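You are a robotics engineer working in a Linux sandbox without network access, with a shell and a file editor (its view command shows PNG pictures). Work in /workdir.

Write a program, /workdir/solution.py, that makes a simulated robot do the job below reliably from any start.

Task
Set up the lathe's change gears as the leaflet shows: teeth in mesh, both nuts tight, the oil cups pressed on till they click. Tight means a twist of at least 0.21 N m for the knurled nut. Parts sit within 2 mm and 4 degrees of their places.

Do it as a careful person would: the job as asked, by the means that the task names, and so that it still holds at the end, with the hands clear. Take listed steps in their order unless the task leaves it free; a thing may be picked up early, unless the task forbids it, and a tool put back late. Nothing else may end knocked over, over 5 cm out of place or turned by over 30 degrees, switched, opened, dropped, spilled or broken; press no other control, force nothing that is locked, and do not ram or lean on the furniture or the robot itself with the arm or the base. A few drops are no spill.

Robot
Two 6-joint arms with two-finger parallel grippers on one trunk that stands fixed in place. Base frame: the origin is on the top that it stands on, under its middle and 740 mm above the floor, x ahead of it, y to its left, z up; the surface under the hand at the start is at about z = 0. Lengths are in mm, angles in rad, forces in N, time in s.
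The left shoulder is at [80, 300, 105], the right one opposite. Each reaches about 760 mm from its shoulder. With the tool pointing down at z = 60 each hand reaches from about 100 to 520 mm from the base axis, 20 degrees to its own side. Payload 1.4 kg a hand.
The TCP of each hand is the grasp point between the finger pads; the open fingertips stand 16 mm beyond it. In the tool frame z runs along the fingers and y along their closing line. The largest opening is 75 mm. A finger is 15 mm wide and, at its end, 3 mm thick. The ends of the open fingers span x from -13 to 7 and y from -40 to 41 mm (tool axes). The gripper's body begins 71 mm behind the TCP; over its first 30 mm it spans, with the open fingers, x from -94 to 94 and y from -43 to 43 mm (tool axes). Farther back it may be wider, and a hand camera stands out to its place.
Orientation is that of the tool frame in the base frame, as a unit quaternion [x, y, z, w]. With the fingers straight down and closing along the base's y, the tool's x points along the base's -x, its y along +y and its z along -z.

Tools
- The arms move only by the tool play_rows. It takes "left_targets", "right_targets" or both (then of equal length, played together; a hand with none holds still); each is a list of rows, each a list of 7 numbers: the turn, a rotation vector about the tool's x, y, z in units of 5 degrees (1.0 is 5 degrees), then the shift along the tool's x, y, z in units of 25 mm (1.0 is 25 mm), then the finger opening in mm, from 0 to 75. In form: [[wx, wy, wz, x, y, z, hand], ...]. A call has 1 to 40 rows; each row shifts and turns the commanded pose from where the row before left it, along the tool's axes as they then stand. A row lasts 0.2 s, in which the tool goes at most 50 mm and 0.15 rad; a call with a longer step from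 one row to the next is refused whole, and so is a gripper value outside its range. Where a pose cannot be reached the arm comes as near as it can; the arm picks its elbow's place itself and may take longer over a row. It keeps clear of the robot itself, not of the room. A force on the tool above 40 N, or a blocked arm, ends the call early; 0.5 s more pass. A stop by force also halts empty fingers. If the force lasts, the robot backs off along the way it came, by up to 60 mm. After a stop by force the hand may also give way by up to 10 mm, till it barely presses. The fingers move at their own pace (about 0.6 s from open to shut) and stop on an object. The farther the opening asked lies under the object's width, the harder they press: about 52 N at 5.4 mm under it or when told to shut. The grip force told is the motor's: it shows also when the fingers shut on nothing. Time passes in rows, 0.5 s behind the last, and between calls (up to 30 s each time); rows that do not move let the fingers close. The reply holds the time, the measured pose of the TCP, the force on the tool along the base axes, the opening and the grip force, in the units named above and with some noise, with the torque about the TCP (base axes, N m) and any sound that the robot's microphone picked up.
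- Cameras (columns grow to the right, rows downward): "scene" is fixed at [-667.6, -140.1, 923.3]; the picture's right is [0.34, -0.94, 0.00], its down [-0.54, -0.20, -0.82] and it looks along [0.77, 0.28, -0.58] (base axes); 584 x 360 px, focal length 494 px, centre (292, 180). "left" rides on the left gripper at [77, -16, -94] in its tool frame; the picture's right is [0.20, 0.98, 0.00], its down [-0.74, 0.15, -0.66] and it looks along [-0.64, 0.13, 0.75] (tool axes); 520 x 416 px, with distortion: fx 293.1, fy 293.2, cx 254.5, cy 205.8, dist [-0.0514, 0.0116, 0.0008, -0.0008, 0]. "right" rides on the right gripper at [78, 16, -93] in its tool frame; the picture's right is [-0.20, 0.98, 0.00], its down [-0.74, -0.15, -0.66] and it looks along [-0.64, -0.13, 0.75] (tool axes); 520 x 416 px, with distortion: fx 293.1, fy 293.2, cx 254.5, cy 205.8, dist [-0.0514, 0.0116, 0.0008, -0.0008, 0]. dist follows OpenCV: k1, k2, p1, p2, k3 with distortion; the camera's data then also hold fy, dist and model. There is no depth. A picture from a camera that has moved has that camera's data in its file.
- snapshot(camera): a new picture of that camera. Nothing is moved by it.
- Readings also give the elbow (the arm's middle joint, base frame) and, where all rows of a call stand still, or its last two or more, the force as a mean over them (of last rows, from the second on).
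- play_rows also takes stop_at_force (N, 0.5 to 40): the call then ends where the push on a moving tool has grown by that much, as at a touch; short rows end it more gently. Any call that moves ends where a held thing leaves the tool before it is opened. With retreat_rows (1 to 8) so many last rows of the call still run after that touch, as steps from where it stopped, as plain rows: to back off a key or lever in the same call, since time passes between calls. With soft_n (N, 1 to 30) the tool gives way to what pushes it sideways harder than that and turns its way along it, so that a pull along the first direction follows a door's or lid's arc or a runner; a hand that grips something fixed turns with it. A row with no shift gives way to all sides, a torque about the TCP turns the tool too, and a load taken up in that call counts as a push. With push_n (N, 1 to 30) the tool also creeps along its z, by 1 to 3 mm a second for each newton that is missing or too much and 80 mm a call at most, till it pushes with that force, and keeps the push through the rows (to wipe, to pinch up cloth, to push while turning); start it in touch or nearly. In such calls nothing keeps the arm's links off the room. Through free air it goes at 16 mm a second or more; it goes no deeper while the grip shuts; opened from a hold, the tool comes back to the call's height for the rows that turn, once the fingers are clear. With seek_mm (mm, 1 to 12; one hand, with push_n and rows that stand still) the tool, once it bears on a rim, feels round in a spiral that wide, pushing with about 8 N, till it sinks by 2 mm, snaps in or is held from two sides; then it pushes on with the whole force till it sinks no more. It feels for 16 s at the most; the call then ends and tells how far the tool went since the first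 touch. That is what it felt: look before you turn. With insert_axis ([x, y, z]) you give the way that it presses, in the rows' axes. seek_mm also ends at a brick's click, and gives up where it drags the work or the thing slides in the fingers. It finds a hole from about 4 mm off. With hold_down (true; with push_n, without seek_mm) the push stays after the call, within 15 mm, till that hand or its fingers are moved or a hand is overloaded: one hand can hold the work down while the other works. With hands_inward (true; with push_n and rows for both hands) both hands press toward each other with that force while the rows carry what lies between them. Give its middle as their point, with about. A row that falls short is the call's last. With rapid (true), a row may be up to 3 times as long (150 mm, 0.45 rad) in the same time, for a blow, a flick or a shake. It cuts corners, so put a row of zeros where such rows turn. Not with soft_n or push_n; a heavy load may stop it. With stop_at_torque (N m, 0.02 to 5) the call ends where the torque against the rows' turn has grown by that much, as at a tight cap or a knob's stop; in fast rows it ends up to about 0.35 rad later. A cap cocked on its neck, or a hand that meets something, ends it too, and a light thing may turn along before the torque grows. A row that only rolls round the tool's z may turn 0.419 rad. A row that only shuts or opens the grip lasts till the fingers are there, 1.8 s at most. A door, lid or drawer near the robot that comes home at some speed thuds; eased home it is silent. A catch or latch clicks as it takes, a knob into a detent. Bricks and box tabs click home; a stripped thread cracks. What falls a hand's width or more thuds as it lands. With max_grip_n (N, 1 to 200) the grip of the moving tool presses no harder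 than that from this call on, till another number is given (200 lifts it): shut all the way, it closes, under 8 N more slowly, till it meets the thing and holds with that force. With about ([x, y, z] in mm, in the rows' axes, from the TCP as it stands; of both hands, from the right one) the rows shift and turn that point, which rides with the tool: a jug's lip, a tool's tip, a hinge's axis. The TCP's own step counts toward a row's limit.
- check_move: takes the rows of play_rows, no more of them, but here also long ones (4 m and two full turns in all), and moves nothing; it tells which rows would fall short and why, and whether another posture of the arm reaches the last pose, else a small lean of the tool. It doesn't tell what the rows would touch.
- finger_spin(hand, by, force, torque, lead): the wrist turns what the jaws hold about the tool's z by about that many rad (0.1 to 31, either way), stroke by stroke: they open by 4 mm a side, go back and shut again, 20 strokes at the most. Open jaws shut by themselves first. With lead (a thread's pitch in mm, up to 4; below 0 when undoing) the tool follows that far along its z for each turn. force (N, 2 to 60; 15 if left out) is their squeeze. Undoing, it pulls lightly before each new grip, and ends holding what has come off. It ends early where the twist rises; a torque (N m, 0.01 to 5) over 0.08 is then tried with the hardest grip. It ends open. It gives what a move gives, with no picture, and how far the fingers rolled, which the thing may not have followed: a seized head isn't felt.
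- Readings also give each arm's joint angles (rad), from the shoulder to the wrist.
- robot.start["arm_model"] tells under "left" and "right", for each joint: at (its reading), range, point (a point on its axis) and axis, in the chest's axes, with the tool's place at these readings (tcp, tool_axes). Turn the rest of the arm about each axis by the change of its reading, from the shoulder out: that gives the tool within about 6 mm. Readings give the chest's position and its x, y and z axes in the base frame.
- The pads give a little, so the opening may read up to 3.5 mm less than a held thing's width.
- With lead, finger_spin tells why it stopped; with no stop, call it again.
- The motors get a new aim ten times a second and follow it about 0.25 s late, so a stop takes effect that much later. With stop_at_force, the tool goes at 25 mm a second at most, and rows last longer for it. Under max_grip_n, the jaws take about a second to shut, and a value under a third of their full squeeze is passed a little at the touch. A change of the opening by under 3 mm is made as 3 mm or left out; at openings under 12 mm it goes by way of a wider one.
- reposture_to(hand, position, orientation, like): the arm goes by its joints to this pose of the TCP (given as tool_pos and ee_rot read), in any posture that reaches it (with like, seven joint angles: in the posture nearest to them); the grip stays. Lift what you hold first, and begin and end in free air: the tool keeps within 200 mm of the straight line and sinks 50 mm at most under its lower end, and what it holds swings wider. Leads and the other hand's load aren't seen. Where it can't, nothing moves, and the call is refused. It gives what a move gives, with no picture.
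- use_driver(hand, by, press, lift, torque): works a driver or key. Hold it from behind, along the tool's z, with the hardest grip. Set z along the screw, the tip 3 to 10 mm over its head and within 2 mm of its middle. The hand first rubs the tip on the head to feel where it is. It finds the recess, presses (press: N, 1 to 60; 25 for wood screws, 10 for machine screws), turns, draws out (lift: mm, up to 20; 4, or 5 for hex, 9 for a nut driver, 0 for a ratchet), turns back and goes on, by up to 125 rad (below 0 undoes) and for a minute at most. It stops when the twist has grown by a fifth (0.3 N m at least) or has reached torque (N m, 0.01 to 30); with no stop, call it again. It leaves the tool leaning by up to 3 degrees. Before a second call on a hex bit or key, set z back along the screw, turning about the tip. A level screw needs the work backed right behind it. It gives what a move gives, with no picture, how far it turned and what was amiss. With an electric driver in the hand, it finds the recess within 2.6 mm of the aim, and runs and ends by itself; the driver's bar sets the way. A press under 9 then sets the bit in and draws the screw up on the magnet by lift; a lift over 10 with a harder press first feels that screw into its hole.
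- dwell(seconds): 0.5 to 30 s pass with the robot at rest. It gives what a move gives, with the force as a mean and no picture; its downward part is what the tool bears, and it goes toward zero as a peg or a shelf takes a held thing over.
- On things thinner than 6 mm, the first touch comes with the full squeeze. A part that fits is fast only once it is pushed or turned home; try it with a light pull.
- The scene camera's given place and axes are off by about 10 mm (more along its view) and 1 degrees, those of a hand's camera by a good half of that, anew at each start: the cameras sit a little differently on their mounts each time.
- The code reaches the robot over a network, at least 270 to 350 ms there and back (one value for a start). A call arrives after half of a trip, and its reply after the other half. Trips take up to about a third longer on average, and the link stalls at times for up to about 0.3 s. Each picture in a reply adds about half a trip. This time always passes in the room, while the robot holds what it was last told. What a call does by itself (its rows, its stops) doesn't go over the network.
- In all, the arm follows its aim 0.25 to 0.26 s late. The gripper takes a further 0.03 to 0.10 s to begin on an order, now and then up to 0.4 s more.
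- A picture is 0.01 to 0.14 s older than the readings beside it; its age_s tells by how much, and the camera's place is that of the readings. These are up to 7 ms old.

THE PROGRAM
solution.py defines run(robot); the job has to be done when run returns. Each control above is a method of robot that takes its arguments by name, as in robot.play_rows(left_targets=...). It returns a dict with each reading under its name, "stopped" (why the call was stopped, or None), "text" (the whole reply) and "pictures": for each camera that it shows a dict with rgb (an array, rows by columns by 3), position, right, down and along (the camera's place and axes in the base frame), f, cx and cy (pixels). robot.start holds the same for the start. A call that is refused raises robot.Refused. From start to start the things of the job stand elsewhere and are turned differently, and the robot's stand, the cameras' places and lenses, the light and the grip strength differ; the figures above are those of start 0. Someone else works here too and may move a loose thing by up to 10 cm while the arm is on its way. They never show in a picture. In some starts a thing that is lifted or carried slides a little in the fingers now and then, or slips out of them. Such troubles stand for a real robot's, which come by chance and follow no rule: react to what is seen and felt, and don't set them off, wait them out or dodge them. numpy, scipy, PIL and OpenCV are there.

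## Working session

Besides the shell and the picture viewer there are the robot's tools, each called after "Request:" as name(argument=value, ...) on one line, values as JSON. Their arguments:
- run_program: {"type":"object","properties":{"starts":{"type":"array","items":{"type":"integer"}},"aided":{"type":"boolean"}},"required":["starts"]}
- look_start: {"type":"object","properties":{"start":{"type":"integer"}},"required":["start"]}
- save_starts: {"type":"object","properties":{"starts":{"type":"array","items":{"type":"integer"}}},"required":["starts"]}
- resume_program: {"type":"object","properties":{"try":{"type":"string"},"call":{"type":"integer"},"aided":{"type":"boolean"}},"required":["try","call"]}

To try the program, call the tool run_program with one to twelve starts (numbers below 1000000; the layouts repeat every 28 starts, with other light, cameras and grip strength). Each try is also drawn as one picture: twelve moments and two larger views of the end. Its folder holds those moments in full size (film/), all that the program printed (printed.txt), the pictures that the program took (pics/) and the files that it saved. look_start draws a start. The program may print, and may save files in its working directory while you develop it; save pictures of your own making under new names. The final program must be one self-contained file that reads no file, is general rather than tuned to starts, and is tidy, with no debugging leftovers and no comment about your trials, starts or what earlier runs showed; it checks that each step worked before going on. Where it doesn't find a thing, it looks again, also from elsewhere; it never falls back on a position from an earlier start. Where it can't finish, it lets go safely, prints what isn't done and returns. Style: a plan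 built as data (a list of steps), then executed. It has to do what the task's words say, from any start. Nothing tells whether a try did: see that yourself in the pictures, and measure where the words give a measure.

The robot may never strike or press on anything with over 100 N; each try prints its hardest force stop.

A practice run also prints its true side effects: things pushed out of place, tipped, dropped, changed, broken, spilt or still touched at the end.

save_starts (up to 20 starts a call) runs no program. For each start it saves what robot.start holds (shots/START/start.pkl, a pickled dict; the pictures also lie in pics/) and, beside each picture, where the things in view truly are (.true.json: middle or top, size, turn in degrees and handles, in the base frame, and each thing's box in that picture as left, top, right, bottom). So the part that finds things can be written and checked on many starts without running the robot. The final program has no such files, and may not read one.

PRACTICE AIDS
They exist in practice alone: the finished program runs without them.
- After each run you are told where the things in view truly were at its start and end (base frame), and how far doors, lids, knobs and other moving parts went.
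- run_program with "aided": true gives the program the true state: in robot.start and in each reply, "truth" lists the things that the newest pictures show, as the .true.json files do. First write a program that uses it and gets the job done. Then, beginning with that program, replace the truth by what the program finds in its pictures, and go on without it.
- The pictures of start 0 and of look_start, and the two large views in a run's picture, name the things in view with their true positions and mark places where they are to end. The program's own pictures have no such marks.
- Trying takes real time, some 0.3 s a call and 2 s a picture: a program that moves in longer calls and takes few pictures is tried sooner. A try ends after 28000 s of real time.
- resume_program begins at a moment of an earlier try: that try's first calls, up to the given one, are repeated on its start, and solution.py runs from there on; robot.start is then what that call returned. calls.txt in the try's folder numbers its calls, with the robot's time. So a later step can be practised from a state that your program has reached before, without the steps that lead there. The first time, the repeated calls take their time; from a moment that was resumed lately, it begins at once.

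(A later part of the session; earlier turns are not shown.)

View /workdir/view/a.png

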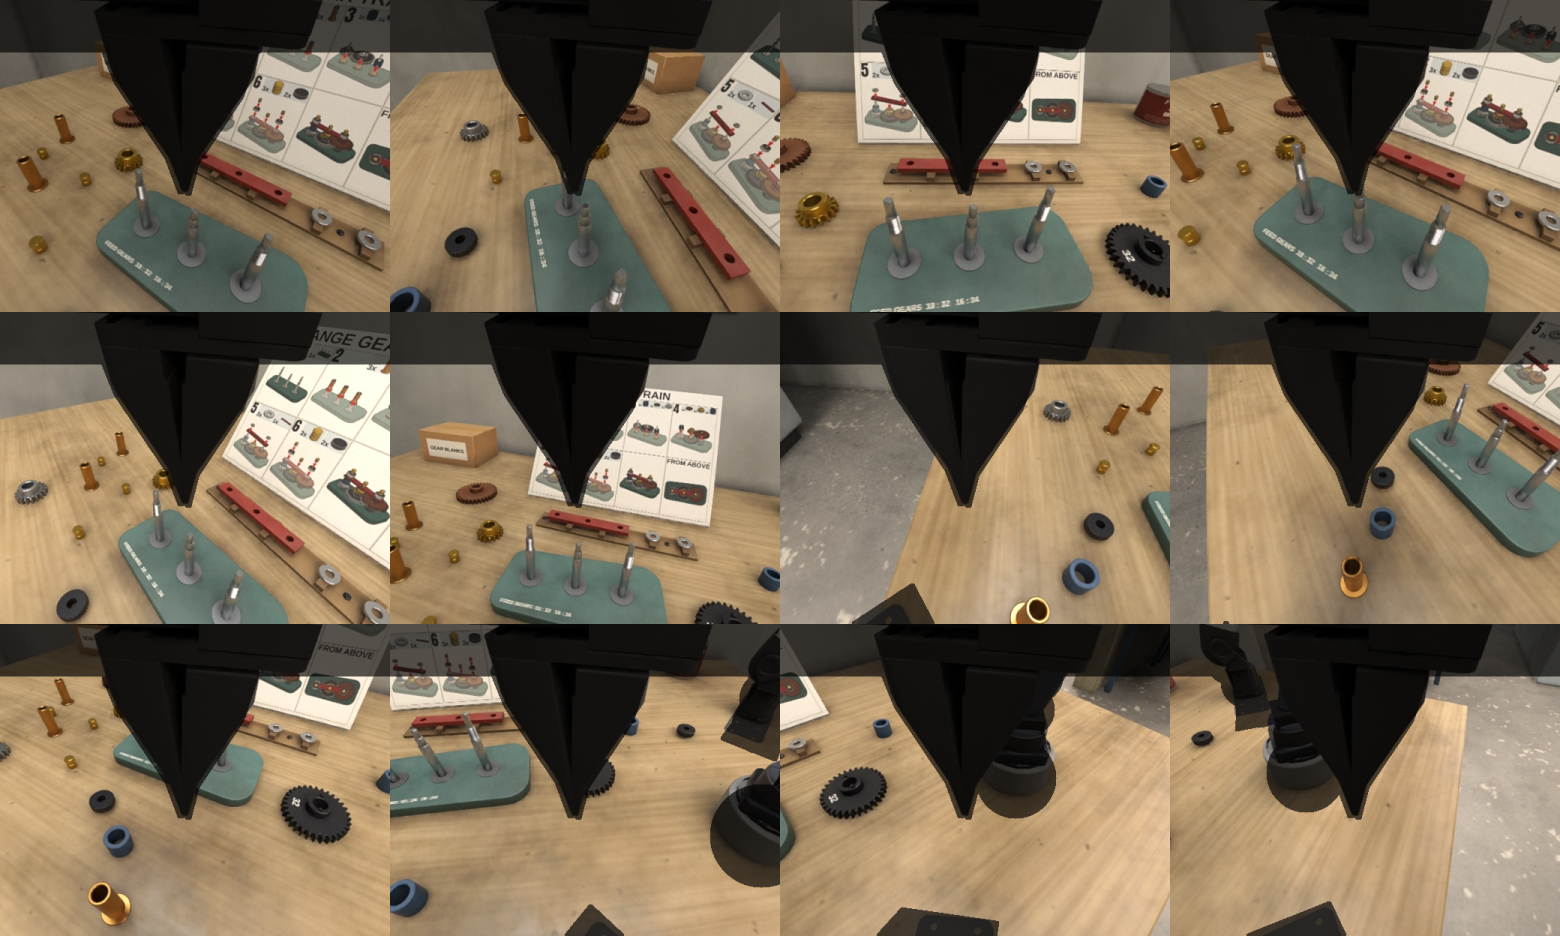

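```bash
cd /workdir && ls -R src dev exp | head -100 && wc -l src/*.py
```

```text
dev:
common.py
probe.py
t1.py
t2.py
t3.py
tw.py

exp:
G.pkl
base.py
calib1.py
fing.pkl
fing.py
geo.py
geo2.py
kin1.py
plot.py
replay.py
scenecams.pkl
servo_test.py
t_a.py
t_ekf.py
t_geo.py
t_keep.py
t_leaf.py
t_mount.py
t_stiff.py
t_stiff2.py
t_vote.py
vis0.py

src:
01_math.py
02_kit.py
03_picture.py
04_room.py
05_belief.py
06_arm.py
07_bench.py
08_route.py
09_survey.py
  156 src/01_math.py
  152 src/02_kit.py
  298 src/03_picture.py
   68 src/04_room.py
   45 src/05_belief.py
  211 src/06_arm.py
   94 src/07_bench.py
  116 src/08_route.py
   42 src/09_survey.py
 1182 total
```

```bash
cd /workdir && cat src/01_math.py src/02_kit.py
```

```text
import contextlib
import functools
import itertools
from dataclasses import dataclass, field

import cv2
import numpy as np
from scipy.spatial.transform import Rotation

UP = np.array([0.0, 0.0, 1.0])


# ---------------------------------------------------------------- poses

def turn(vector):
    """The rotation matrix of a rotation vector."""
    return cv2.Rodrigues(np.asarray(vector, float))[0]


def turn_of(matrix):
    """The rotation vector of a rotation matrix."""
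    return Rotation.from_matrix(matrix).as_rotvec()


def pose(position=(0, 0, 0), rotation=None):
    """A 4 x 4 pose."""
    result = np.eye(4)
    result[:3, 3] = position
    if rotation is not None:
        result[:3, :3] = rotation
    return result


def upright(x, y, z=0.0, yaw=0.0):
    return pose((x, y, z), turn(UP * yaw))


def inverse(frame):
    return pose(-frame[:3, :3].T @ frame[:3, 3], frame[:3, :3].T)


def apply(frame, points):
    return np.asarray(points, float) @ frame[:3, :3].T + frame[:3, 3]


def twisted(frame, twist):
    """The pose after a turn and a shift (six numbers) in its own axes."""
    return frame @ pose(twist[3:], turn(twist[:3]))


def twist_between(first, second):
    step = inverse(first) @ second
    return np.r_[turn_of(step[:3, :3]), step[:3, 3]]


def shifted(frame, shift):
    return pose(shift) @ frame


def skew(vector):
    return np.cross(np.eye(3), vector)


def adjoint(frame):
    """Takes a twist in the frame's own axes to the axes that the frame is given in."""
    rotation = frame[:3, :3]
    return np.block([[rotation, np.zeros((3, 3))], [skew(frame[:3, 3]) @ rotation, rotation]])


def unit(vectors):
    return vectors / np.maximum(np.linalg.norm(vectors, axis=-1, keepdims=True), 1e-9)


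def wrap(angle, period=2 * np.pi):
    return (angle + period / 2) % period - period / 2


def direction(heading):
    return np.array([np.cos(heading), np.sin(heading), 0.0])


def yaw_of(frame):
    return np.arctan2(frame[1, 0], frame[0, 0])


def lean_of(frame):
    """The angle between the frame's z and the vertical, in degrees."""
    return np.degrees(np.arccos(np.clip(frame[2, 2], -1, 1)))


def hand_axes(heading, tilt):
    """Tool axes with a level closing line, the fingers leaning by tilt toward heading (rad)."""
    return turn(UP * heading) @ turn([0, -tilt, 0]) @ np.diag([-1.0, 1.0, -1.0])


# ---------------------------------------------------------------- kinematics

class Chain:
    """The six moving joints of one arm, from the robot's own arm model."""

    MOVING = [0, 1, 3, 4, 5, 6]
    SQUARE = np.array([0, 0, np.pi / 2, np.pi / 2, np.pi / 2, 0])

    def __init__(self, model, chest):
        self.home = np.array(model["at"])[self.MOVING]
        self.limits = np.array(model["range"])[self.MOVING]
        self.points = np.array(model["point"])[self.MOVING] + chest
        self.axes = unit(np.array(model["axis"])[self.MOVING])
        self.tool = pose(np.array(model["tcp"]) + chest,
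                         Rotation.from_matrix(np.array(model["tool_axes"]).T).as_matrix())
        tool, points, axes = self.links(self.SQUARE)
        self.base = points[0]
        self.signs = np.sign([axes[0, 2], axes[4, 0], axes[5, 2]])
        wrist = np.array([points[5, 0], self.base[1], points[4, 2]])
        self.wrist_in_tool = apply(inverse(tool), wrist)
        self.square_axes = tool[:3, :3]
        self.shoulder, self.upper, self.fore, self.neck = (
            complex(v[0], v[2]) for v in
            (points[1] - self.base, points[2] - points[1], points[3] - points[2], wrist - points[3]))

    def links(self, q):
        """The tool's pose, and a point and the direction of each joint's axis."""
        frame, points, axes = np.eye(4), [], []
        for point, axis, angle in zip(self.points, self.axes, q - self.home):
            points.append(apply(frame, point))
            axes.append(frame[:3, :3] @ axis)
            rotation = turn(axis * angle)
            frame = frame @ pose(point - rotation @ point, rotation)
        return frame @ self.tool, np.array(points), np.array(axes)

    def forward(self, q):
        return self.links(q)[0]

    def joints(self, tool):
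        """The joint angles of a tool pose, limits aside; None if the arm is too short."""
        wrist = apply(tool, self.wrist_in_tool) - self.base
        swing = np.arctan2(wrist[1], wrist[0])
        r = turn(-UP * swing) @ tool[:3, :3] @ self.square_axes.T
        pitch = np.arctan2(r[0, 2], r[2, 2])
        side, roll = -np.arcsin(np.clip(r[1, 2], -1, 1)), np.arctan2(r[1, 0], r[1, 1])
        reach = complex(np.hypot(*wrist[:2]), wrist[2]) - self.neck * np.exp(-1j * pitch) - self.shoulder
        a, b = abs(self.upper), abs(self.fore)
        bend = (abs(reach) ** 2 - a * a - b * b) / (2 * a * b)
        if abs(bend) > 1:
            return None
        elbow = np.arccos(bend) + np.angle(self.fore / self.upper)
        lift = np.angle((self.upper + self.fore * np.exp(-1j * elbow)) / reach)
        return self.SQUARE + [self.signs[0] * swing, lift, elbow, pitch - lift - elbow,
                              self.signs[1] * side, self.signs[2] * roll]

    def margin(self, q):
        """How far the joints are from their limits and the elbow from straight (rad)."""
        if q is None:
            return -1.0
        straight = self.SQUARE[2] + np.angle(self.fore / self.upper)
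        return min((q - self.limits[:, 0]).min(), (self.limits[:, 1] - q).min(), (q[2] - straight) / 3)


# ---------------------------------------------------------------- the things

@dataclass(frozen=True)
class Kind:
    """The shape of one sort of thing, standing on z = 0 (mm)."""
    name: str
    colour: str
    rounds: tuple = ()      # upright cylinders: x, radius, bottom, top, bore radius
    slab: tuple = ()        # bottom, top, then for each end: x, half width, corner radius
    teeth: int = 0          # cut into the first of the rounds
    grip: tuple = ()        # width between the pads, lowest height for the fingertips
    mass: float = 0.02      # kg

    @property
    def height(self):
        return max([top for _, _, _, top, _ in self.rounds] + list(self.slab[1:2]))

    @property
    def radius(self):
        return float(np.hypot(*self.slab[3][:2])) if self.slab else self.rounds[0][1]

    @property
    def middle(self):
        return UP * (self.slab[1] if self.slab else self.height / 2)


MODULE = 2.5
STUDS = {"A": -70.6, "B": -7.6, "C": 55.4}


def gear(name, colour, teeth, mass):
    rounds = (0, (teeth + 2) * MODULE / 2 - 0.2, 1, 12.5, 0), (0, 14.9, 12.5, 23.7, 9)
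    return Kind(name, colour, rounds, teeth=teeth, grip=(30, 14.5), mass=mass)


def stud(x, neck, top):
    return (x, 15.5, 16.5, 18.7, 0), (x, 5.9, 18.7, 71, 0), (x, 4.9, 71, neck, 0), (x, 3.45, neck, top, 0)


PLATE = Kind("gear plate", "teal", stud(STUDS["A"], 89.6, 105.7) + stud(STUDS["B"], 81.4, 91.5)
             + stud(STUDS["C"], 89.6, 105.7), slab=(1.7, 16.5, (-112.6, 50.5, 20.3), (112.2, 56.8, 30.5)))
BUSHING = Kind("bushing", "bronze", ((0, 13.8, 1, 3.4, 0), (0, 8.8, 3.4, 50.8, 6.1)), grip=(17.6, 26), mass=0.06)
STEEL = gear("steel gear", "steel", 18, 0.18)
IRON = gear("iron gear", "black", 32, 0.5)
BRASS = gear("brass gear", "brass", 16, 0.16)
FIBER = gear("fiber gear", "fiber", 34, 0.11)
SPACER = Kind("spacer", "blue", ((0, 13.8, 1, 23.7, 9),), grip=(27.5, 8))
BAR = Kind("tie bar", "red", tuple((x, 5, 8, 8, 5) for x in (-63, 0, 63)),
           slab=(0.8, 8, (-80, 12, 0.1), (80, 12, 0.1)), grip=(24, 0), mass=0.2)
WASHER = Kind("washer", "steel", ((0, 12.9, 1, 3.9, 5.2),), grip=(25.6, -2))
NUT = Kind("knurled nut", "black", ((0, 15.7, 1, 14.1, 5.1),), grip=(31.2, 3), mass=0.06)
CUP = Kind("oil cup", "brass", ((0, 6.8, 1, 17.7, 0),), grip=(14, 5))
LEAFLET = Kind("leaflet", "white", slab=(-40, 0, (-213, 150, 0.1), (213, 150, 0.1)))
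LEAFLET_LEAN = pose((0, 75, 130), turn([np.radians(60), 0, 0]))     # the sheet, from the middle of its foot
RACK_TOP = 15.0
RIB = Kind("rib of the rack", "", slab=(0, RACK_TOP, (-6, 23, 0.1), (6, 23, 0.1)))


def ring(x, radius, z, angles):
    """Points of a level circle, with its direction at each."""
    cos, sin = np.cos(angles), np.sin(angles)
    return np.c_[x + radius * cos, radius * sin, z + 0 * cos], np.c_[-sin, cos, 0 * cos]


def stroke(start, end, count):
    """Points of a straight edge, with its direction at each."""
    start, end = np.asarray(start, float), np.asarray(end, float)
    along = (np.arange(count)[:, None] + 0.5) / count
    return start + (end - start) * along, np.tile(unit(end - start), (count, 1))


def slab_corners(slab, z):
    corners, (back, front) = [], slab[2:]
    for quarter, ((x, width, radius), side) in enumerate(((front, 1), (back, 1), (back, -1), (front, -1))):
        angles = (quarter + np.linspace(0.05, 0.95, 7 if radius > 1 else 1)) * np.pi / 2
        corners.append(ring(x - np.sign(x) * radius, radius, z, angles)[0] + [0, side * (width - radius), 0])
    return np.vstack(corners)


def tooth_edges(kind):
    """The flanks and tips of the teeth round the upper face; a tooth points along x."""
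    _, tip, _, face, _ = kind.rounds[0]
    middles = np.arange(kind.teeth) * 2 * np.pi / kind.teeth
    edges = [ring(0, tip, face, middles)]
    for side in (1, -1):
        points, across = ring(0, tip - MODULE, face, middles + side * 0.47 * np.pi / kind.teeth)
        edges.append((points, unit(points * [1, 1, 0]) * 0.94 - side * across * 0.34))
    return edges


def outline(kind, eye, teeth):
    """Points and directions of the edges that may show from an eye given in the thing's own frame."""
    edges = tooth_edges(kind) if teeth and kind.teeth else []
    for x, radius, bottom, top, bore in kind.rounds[bool(kind.teeth):]:
        facing = np.arctan2(eye[1], eye[0] - x)
        angles = facing + np.linspace(0, 2 * np.pi, 24 if radius > 6 or bore else 10, endpoint=False)
        end = top if eye[2] > (top + bottom) / 2 else bottom
        edges.append(ring(x, radius, end, angles))
        if 0 < bore < radius:
            edges.append(ring(x, bore, end, angles))
        if top - bottom > 3:
            edges.append(ring(x, radius, top + bottom - end, angles))
        if top - bottom > 5:
            half = np.arccos(min(0.99, radius / np.hypot(eye[0] - x, eye[1])))
            for foot in ring(x, radius, 0, facing + np.array([half, -half]))[0]:
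                edges.append(stroke(foot + UP * bottom, foot + UP * top, int(min(3 + (top - bottom) / 4, 10))))
    for z in kind.slab[:2]:
        corners = slab_corners(kind.slab, z)
        for start, end in zip(corners, np.roll(corners, -1, axis=0)):
            length = np.linalg.norm(end - start)
            if length > 1:
                edges.append(stroke(start, end, int(np.clip(length / 5, 1, 26))))
    return np.vstack([e[0] for e in edges]), np.vstack([e[1] for e in edges])


def solids(kind):
    """Clouds of points whose hulls make up the thing."""
    angles = np.linspace(0, 2 * np.pi, 16, endpoint=False)
    clouds = [np.vstack([slab_corners(kind.slab, z) for z in kind.slab[:2]])] if kind.slab else []
    for number, (x, radius, bottom, top, _) in enumerate(() if kind.slab else kind.rounds):
        radius -= 1.5 * bool(kind.teeth and not number)
        clouds.append(np.vstack([ring(x, radius, z, angles)[0] for z in (bottom, top)]))
    return clouds


def crossing(starts, ways, low, high):
    """The stretch of each ray (0 at its start, 1 at its end) that lies between two levels."""
    ways = np.where(np.abs(ways) < 1e-6, 1e-6, ways)
    first, second = (low - starts) / ways, (high - starts) / ways
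    return np.maximum(np.minimum(first, second), 0), np.minimum(np.maximum(first, second), 1)


def hides(kind, frame, points, eye, slack):
    """Which points the thing hides from the eye, when grown by slack."""
    starts, eye = apply(inverse(frame), points), apply(inverse(frame), eye)
    ways, hidden = eye - starts, np.zeros(len(points), bool)
    for number, (x, radius, bottom, top, _) in enumerate(kind.rounds):
        radius -= 2.25 * MODULE * bool(kind.teeth and not number and slack < 0)
        enter, leave = crossing(starts[:, 2], ways[:, 2], bottom - min(slack, 0), top + slack)
        flat, level = starts[:, :2] - [x, 0], ways[:, :2]
        nearest = np.clip(-(flat * level).sum(1) / ((level ** 2).sum(1) + 1e-9), enter, leave)
        hidden |= (leave > enter) & (top > bottom) & (
            np.linalg.norm(flat + nearest[:, None] * level, axis=1) < radius + slack)
    if kind.slab:
        enter, leave = crossing(starts[:, 2], ways[:, 2], kind.slab[0] - min(slack, 0), kind.slab[1] + slack)
        corners = slab_corners(kind.slab, 0)
        outward = unit(np.cross(np.roll(corners, -1, axis=0) - corners, UP))
        enters, leaves = crossing(starts @ outward.T, ways @ outward.T, -1e4, (corners * outward).sum(1) + slack)
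        hidden |= np.minimum(leave, leaves.min(1)) > np.maximum(enter, enters.max(1))
    return hidden
```

```bash
cd /workdir && cat src/03_picture.py
```

```text
# ---------------------------------------------------------------- pictures

# Ranges of log(red / green), log(blue / green) and log brightness, each less that of the wooden top.
COLOURS = {
    "teal": ((-2, -0.27), (0.08, 0.4), (-1.6, 0.5)),
    "blue": ((-2, -0.18), (0.4, 2), (-2, 0.5)),
    "red": ((0.45, 3), (-0.1, 0.6), (-2, 0.5)),
    "fiber": ((0.14, 0.65), (-0.17, 0.35), (-2.2, 0.3)),
    "bronze": ((0.14, 0.8), (-3, -0.2), (-2.2, 1)),
    "brass": ((-0.14, 0.24), (-3, -0.22), (-2, 1)),
    "steel": ((-0.3, -0.05), (0.13, 0.5), (-1.1, 1.5)),
    "black": ((-0.35, 0.02), (0.1, 0.6), (-4, -0.55)),
    "white": ((-0.25, -0.04), (0.12, 0.5), (0.05, 2)),
}
WOOD = np.array([0.12, -0.25, 4.9])


def tints(rgb):
    logs = np.log(cv2.GaussianBlur(rgb.astype(np.float32), (0, 0), 1.0) + 6)
    return np.dstack([logs[..., 0] - logs[..., 1], logs[..., 2] - logs[..., 1], logs.mean(2)])


def camera_of(data):
    """The pose that a picture reports for its camera."""
    axes = np.array([data["right"], data["down"], data["along"]]).T
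    return pose(data["position"], Rotation.from_matrix(axes).as_matrix())


class Picture:
    """One picture, with the place of its camera and a mask of what is not hidden by the hand."""

    def __init__(self, data, camera):
        self.rgb, self.camera = np.asarray(data["rgb"]), camera
        self.focal = np.array([data["f"], data.get("fy", data["f"])])
        self.centre = np.array([data["cx"], data["cy"]])
        self.dist = np.array(data.get("dist", np.zeros(5)), float)
        self.clear = np.ones(self.rgb.shape[:2], bool)
        self.tints, self.wood, self.stains = tints(self.rgb), np.zeros(3), {}
        root = np.sqrt(self.rgb.astype(np.float32) + 4) * 22
        self.sharp, self.soft = (cv2.GaussianBlur(root, (0, 0), blur) for blur in (0.6, 1.2))

    @property
    def eye(self):
        return self.camera[:3, 3]

    def depth(self, points):
        return (points - self.eye) @ self.camera[:3, 2]

    def project(self, points):
        local = (np.atleast_2d(points) - self.eye) @ self.camera[:3, :3]
        x, y = np.clip(local[:, :2] / np.maximum(local[:, 2:], 1), -2.5, 2.5).T
        k1, k2, p1, p2 = self.dist[:4]
        square = x * x + y * y
        scale = 1 + k1 * square + k2 * square ** 2
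        return np.c_[x * scale + 2 * p1 * x * y + p2 * (square + 2 * x * x),
                     y * scale + 2 * p2 * x * y + p1 * (square + 2 * y * y)] * self.focal + self.centre

    def on_level(self, pixels, z):
        """Where the rays of these pixels meet a level plane; far off if they do not."""
        flat = (np.atleast_2d(pixels) - self.centre) / self.focal
        flat = cv2.undistortPoints(flat[None].astype(np.float64), np.eye(3), self.dist).reshape(-1, 2)
        rays = np.c_[flat, np.ones(len(flat))] @ self.camera[:3, :3].T
        return self.eye + rays * ((z - self.eye[2]) / np.minimum(rays[:, 2], -1e-3))[:, None]

    def frames(self, points):
        pixels = self.project(points)
        inside = (pixels > 4) & (pixels < np.array(self.clear.shape[::-1]) - 5)
        return inside.all(1) & (self.depth(np.atleast_2d(points)) > 30)

    def shows(self, points):
        inside = self.frames(points)
        column, row = np.round(self.project(points)[inside]).astype(int).T
        inside[inside] = self.clear[row, column]
        return inside

    def cover(self, clouds, grow):
        """Masks the hulls of clouds of points."""
        mask = np.zeros(self.clear.shape, np.uint8)
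        for cloud in clouds:
            if (self.depth(cloud) > 10).all():
                cv2.fillConvexPoly(mask, cv2.convexHull(np.round(self.project(cloud)).astype(np.int32)), 1)
        self.clear &= cv2.dilate(mask, np.ones((2 * grow + 1,) * 2, np.uint8)) == 0

    def cover_balls(self, balls):
        mask, depths = np.zeros(self.clear.shape, np.uint8), self.depth(balls[:, :3])
        for pixel, depth, radius in zip(self.project(balls[:, :3]), depths, balls[:, 3]):
            if depth > 1.5 * radius:
                cv2.circle(mask, np.round(pixel).astype(int).tolist(), int(self.focal[0] * radius / depth), 1, -1)
        self.clear &= mask == 0

    def wood_tint(self):
        """The middle tint of what looks like the wooden top; None if little does."""
        tint = self.tints[::4, ::4][self.clear[::4, ::4]]
        wooden = (tint[:, 0] > 0.02) & (tint[:, 0] < 0.3) & (tint[:, 1] < -0.1) & (tint[:, 1] > -0.5)
        return np.median(tint[wooden], axis=0) if wooden.mean() > 0.15 else None

    def stain(self, colour):
        """How well each pixel agrees with a colour, from 0 to 1."""
        if colour not in self.stains:
            agreement = np.ones(self.clear.shape, np.float32)
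            for values, (low, high), soft in zip(np.moveaxis(self.tints - self.wood, 2, 0),
                                                 COLOURS[colour], (0.08, 0.1, 0.3)):
                agreement *= np.clip(np.minimum(values - low, high - values) / soft + 0.5, 0, 1)
            self.stains[colour] = agreement
        return self.stains[colour]

    def edges(self, pixels, normals, reach, brighter=False):
        """The offset along each normal of the most likely edge, and whether there is one."""
        span = np.ceil(reach.max()) + 1
        steps = np.arange(-span, span + 0.1, 0.5)
        places = (pixels[:, None] + steps[None, :, None] * normals[:, None]).astype(np.float32)
        values = cv2.remap(self.sharp if span < 8 else self.soft, places[..., 0], places[..., 1],
                           cv2.INTER_LINEAR, borderMode=cv2.BORDER_REPLICATE)
        change = values[:, 2:] - values[:, :-2]
        slope = np.maximum(change.sum(2), 0) / np.sqrt(3) if brighter else np.linalg.norm(change, axis=2)
        peak = (slope[:, 1:-1] >= slope[:, 2:]) & (slope[:, 1:-1] > slope[:, :-2])
        merit = np.sqrt(slope[:, 1:-1]) * peak * np.exp(-(steps[2:-2] / reach[:, None]) ** 2)
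        best, each = merit.argmax(1) + 1, np.arange(len(pixels))
        before, at, after = (slope[each, best + k] for k in (-1, 0, 1))
        offset = steps[best + 1] + np.clip(0.25 * (before - after) / np.minimum(before - 2 * at + after, -1e-6), -0.5, 0.5)
        return offset, (at > 6) & peak.any(1) & (np.abs(offset) < reach + 0.5)


def match(picture, kind, frame, reach):
    """Slides a thing's silhouette over the pixels of its colour: the best score, and the frame there."""
    clouds = [apply(frame, cloud) for cloud in solids(kind)]
    if min(picture.depth(cloud).min() for cloud in clouds) < 20:
        return 0.0, frame
    hulls = [picture.project(cloud) for cloud in clouds]
    low, high = np.vstack(hulls).min(0), np.vstack(hulls).max(0)
    scale = min(1.0, 48 / (high - low).max())
    rim = int(np.clip(0.14 * (high - low).min() * scale, 2, 5))
    corner = np.floor(low - (rim + 1) / scale)
    size = np.ceil((high - corner) * scale).astype(int) + rim + 2
    inside = np.zeros(size[::-1], np.uint8)
    for hull in hulls:
        cv2.fillConvexPoly(inside, cv2.convexHull(np.round((hull - corner) * scale * 8).astype(np.int32)), 1, shift=3)
    around = cv2.dilate(inside, cv2.getStructuringElement(cv2.MORPH_ELLIPSE, (2 * rim + 1,) * 2)) - inside
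    room = int(reach * scale * picture.focal[0] / picture.depth(frame[:3, 3])) + 2
    window = np.c_[np.eye(2) * scale, room - corner * scale]
    clear = cv2.warpAffine(picture.clear.astype(np.float32), window, tuple(size + 2 * room))
    stain = cv2.warpAffine(picture.stain(kind.colour), window, tuple(size + 2 * room)) * clear
    inner, outer = (cv2.matchTemplate(stain, part, cv2.TM_CCORR)
                    / np.maximum(cv2.matchTemplate(clear, part, cv2.TM_CCORR), share * part.sum())
                    for part, share in ((inside.astype(np.float32), 0.7), (around.astype(np.float32), 0.3)))
    _, score, _, best = cv2.minMaxLoc(inner - outer)
    middle = apply(frame, kind.middle)
    pixel = picture.project(middle) + (np.array(best) - room) / scale
    return score, shifted(frame, picture.on_level(pixel, middle[2])[0] - middle)


def vote(pictures, colour, inside, outside, around, reaches):
    """Places a large thing so that its inside points have its colour and its outside points have not.

    It is sought within reaches (x, y, yaw) of a frame. Returns the best frame and its score.
    """
    points = np.vstack([inside, outside])
    gain = np.r_[np.full(len(inside), 1 / len(inside)), np.full(len(outside), -1 / len(outside))]
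    chance = np.r_[np.full(len(inside), 0.3), np.zeros(len(outside))]
    random = np.random.default_rng(0)
    guesses = random.uniform(-1, 1, (4000, 3)) * reaches
    for step in (30, 20, 12, 8, 4, 2, 1):
        flat = (points[:, 0] + 1j * points[:, 1]) * np.exp(1j * guesses[:, 2:]) + guesses[:, :1] + 1j * guesses[:, 1:2]
        places = apply(around, np.c_[flat.real.ravel(), flat.imag.ravel(), np.tile(points[:, 2], len(guesses))])
        scores = np.zeros(len(guesses))
        for picture in pictures:
            shown, values = picture.shows(places), np.zeros(len(places))
            column, row = np.round(picture.project(places[shown])).astype(int).T
            values[shown] = picture.stain(colour)[row, column]
            scores += ((values.reshape(flat.shape) - chance) * shown.reshape(flat.shape)) @ gain
        best = guesses[np.argsort(-scores)[:30]]
        guesses = np.vstack([best] + [best + random.normal(size=best.shape) * [step, step, step / 150] for _ in range(16)])
        guesses = np.clip(guesses, np.negative(reaches), reaches)
    return around @ upright(*best[0, :2], 0, best[0, 2]), scores.max()


def grid(xs, ys, z):
    return np.array([(x, y, z) for x in xs for y in ys], float)


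def vote_plate(pictures, around, reach):
    along = np.linspace(-95, 95, 7)
    outside = np.vstack([grid(along, (-72, 72), 8), grid((-130, 130), (-35, 0, 35), 8)])
    return vote(pictures, PLATE.colour, grid(along, (-40, -20, 20, 40), 16.5), outside, around, (reach, reach, 1.7))


def vote_bar(pictures, around, reach):
    along = np.linspace(-72, 72, 8)
    outside = np.vstack([grid(along, (-24, 24), 19), grid((-92, 92), (-6, 0, 6), 19)])
    return vote(pictures, BAR.colour, grid(along, (-7, 7), 22), outside, around, (reach, reach, 1.7))


def vote_leaflet(pictures, around):
    along = np.linspace(-200, 200, 9)
    inside = apply(LEAFLET_LEAN, grid(along, (-140, -90, -30), 0))
    outside = np.vstack([apply(LEAFLET_LEAN, grid((-228, 228), np.linspace(-145, -80, 5), 0)), grid(along, (-15, -40), 0)])
    return vote(pictures, LEAFLET.colour, inside, outside, around, (200, 100, 0.5))


def nudged(frame, twist):
    """The frame after a turn about its origin and a shift, both in the base's axes."""
    return pose(frame[:3, 3] + twist[3:], turn(twist[:3]) @ frame[:3, :3])


def nudge_between(first, second):
    return np.r_[turn_of(second[:3, :3] @ first[:3, :3].T), second[:3, 3] - first[:3, 3]]


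@dataclass
class Fit:
    """Where a picture shows a thing, how surely, and what share of its edges were found."""
    frame: np.ndarray
    information: np.ndarray
    pull: np.ndarray
    quality: float
    count: int


def fit_edges(picture, edges_of, frame, spread, reaches, brighter=False):
    """Moves a frame, within its spread, until its edges lie on those of the picture."""
    start, stiffness = frame, np.linalg.inv(spread)
    for reach in reaches:
        points, directions = edges_of(frame)
        if len(points) < 6:
            return Fit(start, np.zeros((6, 6)), np.zeros(6), 0.0, 0)
        pixels = picture.project(points)
        along = unit(picture.project(points + 0.1 * directions) - pixels)
        normals = np.c_[along[:, 1], -along[:, 0]]
        slopes = np.column_stack([((picture.project(points + 0.1 * axis) - pixels) * normals).sum(1) * 10
                                  for axis in np.eye(3)])
        slopes = np.c_[np.cross(points - frame[:3, 3], slopes), slopes]
        offsets, found = picture.edges(pixels, normals, np.full(len(points), float(reach)), brighter)
        step, drift = np.zeros(6), nudge_between(start, frame)
        for width in (reach / 2, reach / 3, reach / 4):
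            weights = found / (1 + ((offsets - slopes @ step) / width) ** 2) / (0.7 + reach / 5) ** 2
            information = slopes.T @ (weights[:, None] * slopes)
            step = np.linalg.solve(information + stiffness, slopes.T @ (weights * offsets) - stiffness @ drift)
        frame = nudged(frame, step)
    left = offsets - slopes @ step
    return Fit(frame, information, slopes.T @ (weights * left), np.mean(found & (np.abs(left) < 0.7)), len(points))


def fit_thing(picture, kind, frame, spread, reaches, others=(), teeth=False, shows=None):
    """Fits a thing's outline, less what it, the hand and the others (kind, frame) hide."""
    def edges_of(frame):
        points, directions = outline(kind, apply(inverse(frame), picture.eye), teeth)
        points, directions = apply(frame, points), directions @ frame[:3, :3].T
        shown = (shows or picture.shows)(points) & ~hides(kind, frame, points, picture.eye, -0.1)
        for other, place in others:
            shown[shown] = ~hides(other, place, points[shown], picture.eye, 1.0)
        return points[shown], directions[shown]
    return fit_edges(picture, edges_of, frame, spread, reaches)


def spread_of(lean, yaw, level, height):
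    return np.diag(np.array([lean, lean, yaw, level, level, height]) ** 2)


# ---------------------------------------------------------------- the hand in its own camera

FINGER = np.array([(8.2, 2.3, 15.8), (9.1, 6.7, -12.9), (10, 20.7, -48.8), (10, 24, -75), (-46, 0, -75),
                   (-46.3, 1.4, -35.6), (-5.9, -0.3, 14.1), (6.5, 0, 16.2)])
FINGER_EDGES = ((0, 1, 10), (1, 2, 12), (7, 0, 2), (5, 6, 16), (6, 7, 4))


def finger_corners(gap, side):
    return (FINGER + [0, gap / 2, 0]) * [1, side, 1]


def find_mount(picture, gap):
    """The camera's pose in the frame of the fingers, from a picture whose camera is given in that frame."""
    def edges_of(frame):
        edges = []
        for side, (first, last, count) in itertools.product((1, -1), FINGER_EDGES):
            start, end = finger_corners(gap, side)[[first, last][::side]]
            edges.append(stroke(0.88 * start + 0.12 * end, 0.12 * start + 0.88 * end, count))
        return apply(frame, np.vstack([e[0] for e in edges])), np.vstack([e[1] for e in edges]) @ frame[:3, :3].T
    lever = np.block([[np.eye(3), np.zeros((3, 3))], [skew(picture.eye), np.eye(3)]])
    spread = lever @ spread_of(0.02, 0.02, 12, 12) @ lever.T
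    starts = [np.zeros(3)] + [picture.camera[:3, axis] * 8 * way for axis in (0, 1) for way in (1, -1)]
    best = max((fit_edges(picture, edges_of, pose(start), spread, (30, 20, 12, 8, 5, 3, 2, 2), brighter=True)
                for start in starts), key=lambda fit: fit.quality)
    return inverse(best.frame) @ picture.camera, best.quality


def mask_hand(picture, tool, gap):
    corners = [apply(tool, finger_corners(gap, side)) for side in (1, -1)]
    picture.cover([finger[part] for finger in corners for part in ([0, 1, 5, 6, 7], [1, 2, 3, 4, 5])], grow=3)
    picture.clear[picture.clear.shape[0] * 5 // 6:] = False


def before_fingers(points, eye, gap):
    """Which points (tool frame) lie in front of the fingers or in sight between them."""
    share = np.maximum((11 - points[:, 0]) / (eye[0] - points[:, 0]), 0)
    passing = points[:, 1] + share * (eye[1] - points[:, 1])
    return (points[:, 0] > 11) | (np.maximum(np.abs(points[:, 1]), np.abs(passing)) < gap / 2 - 0.5)
```

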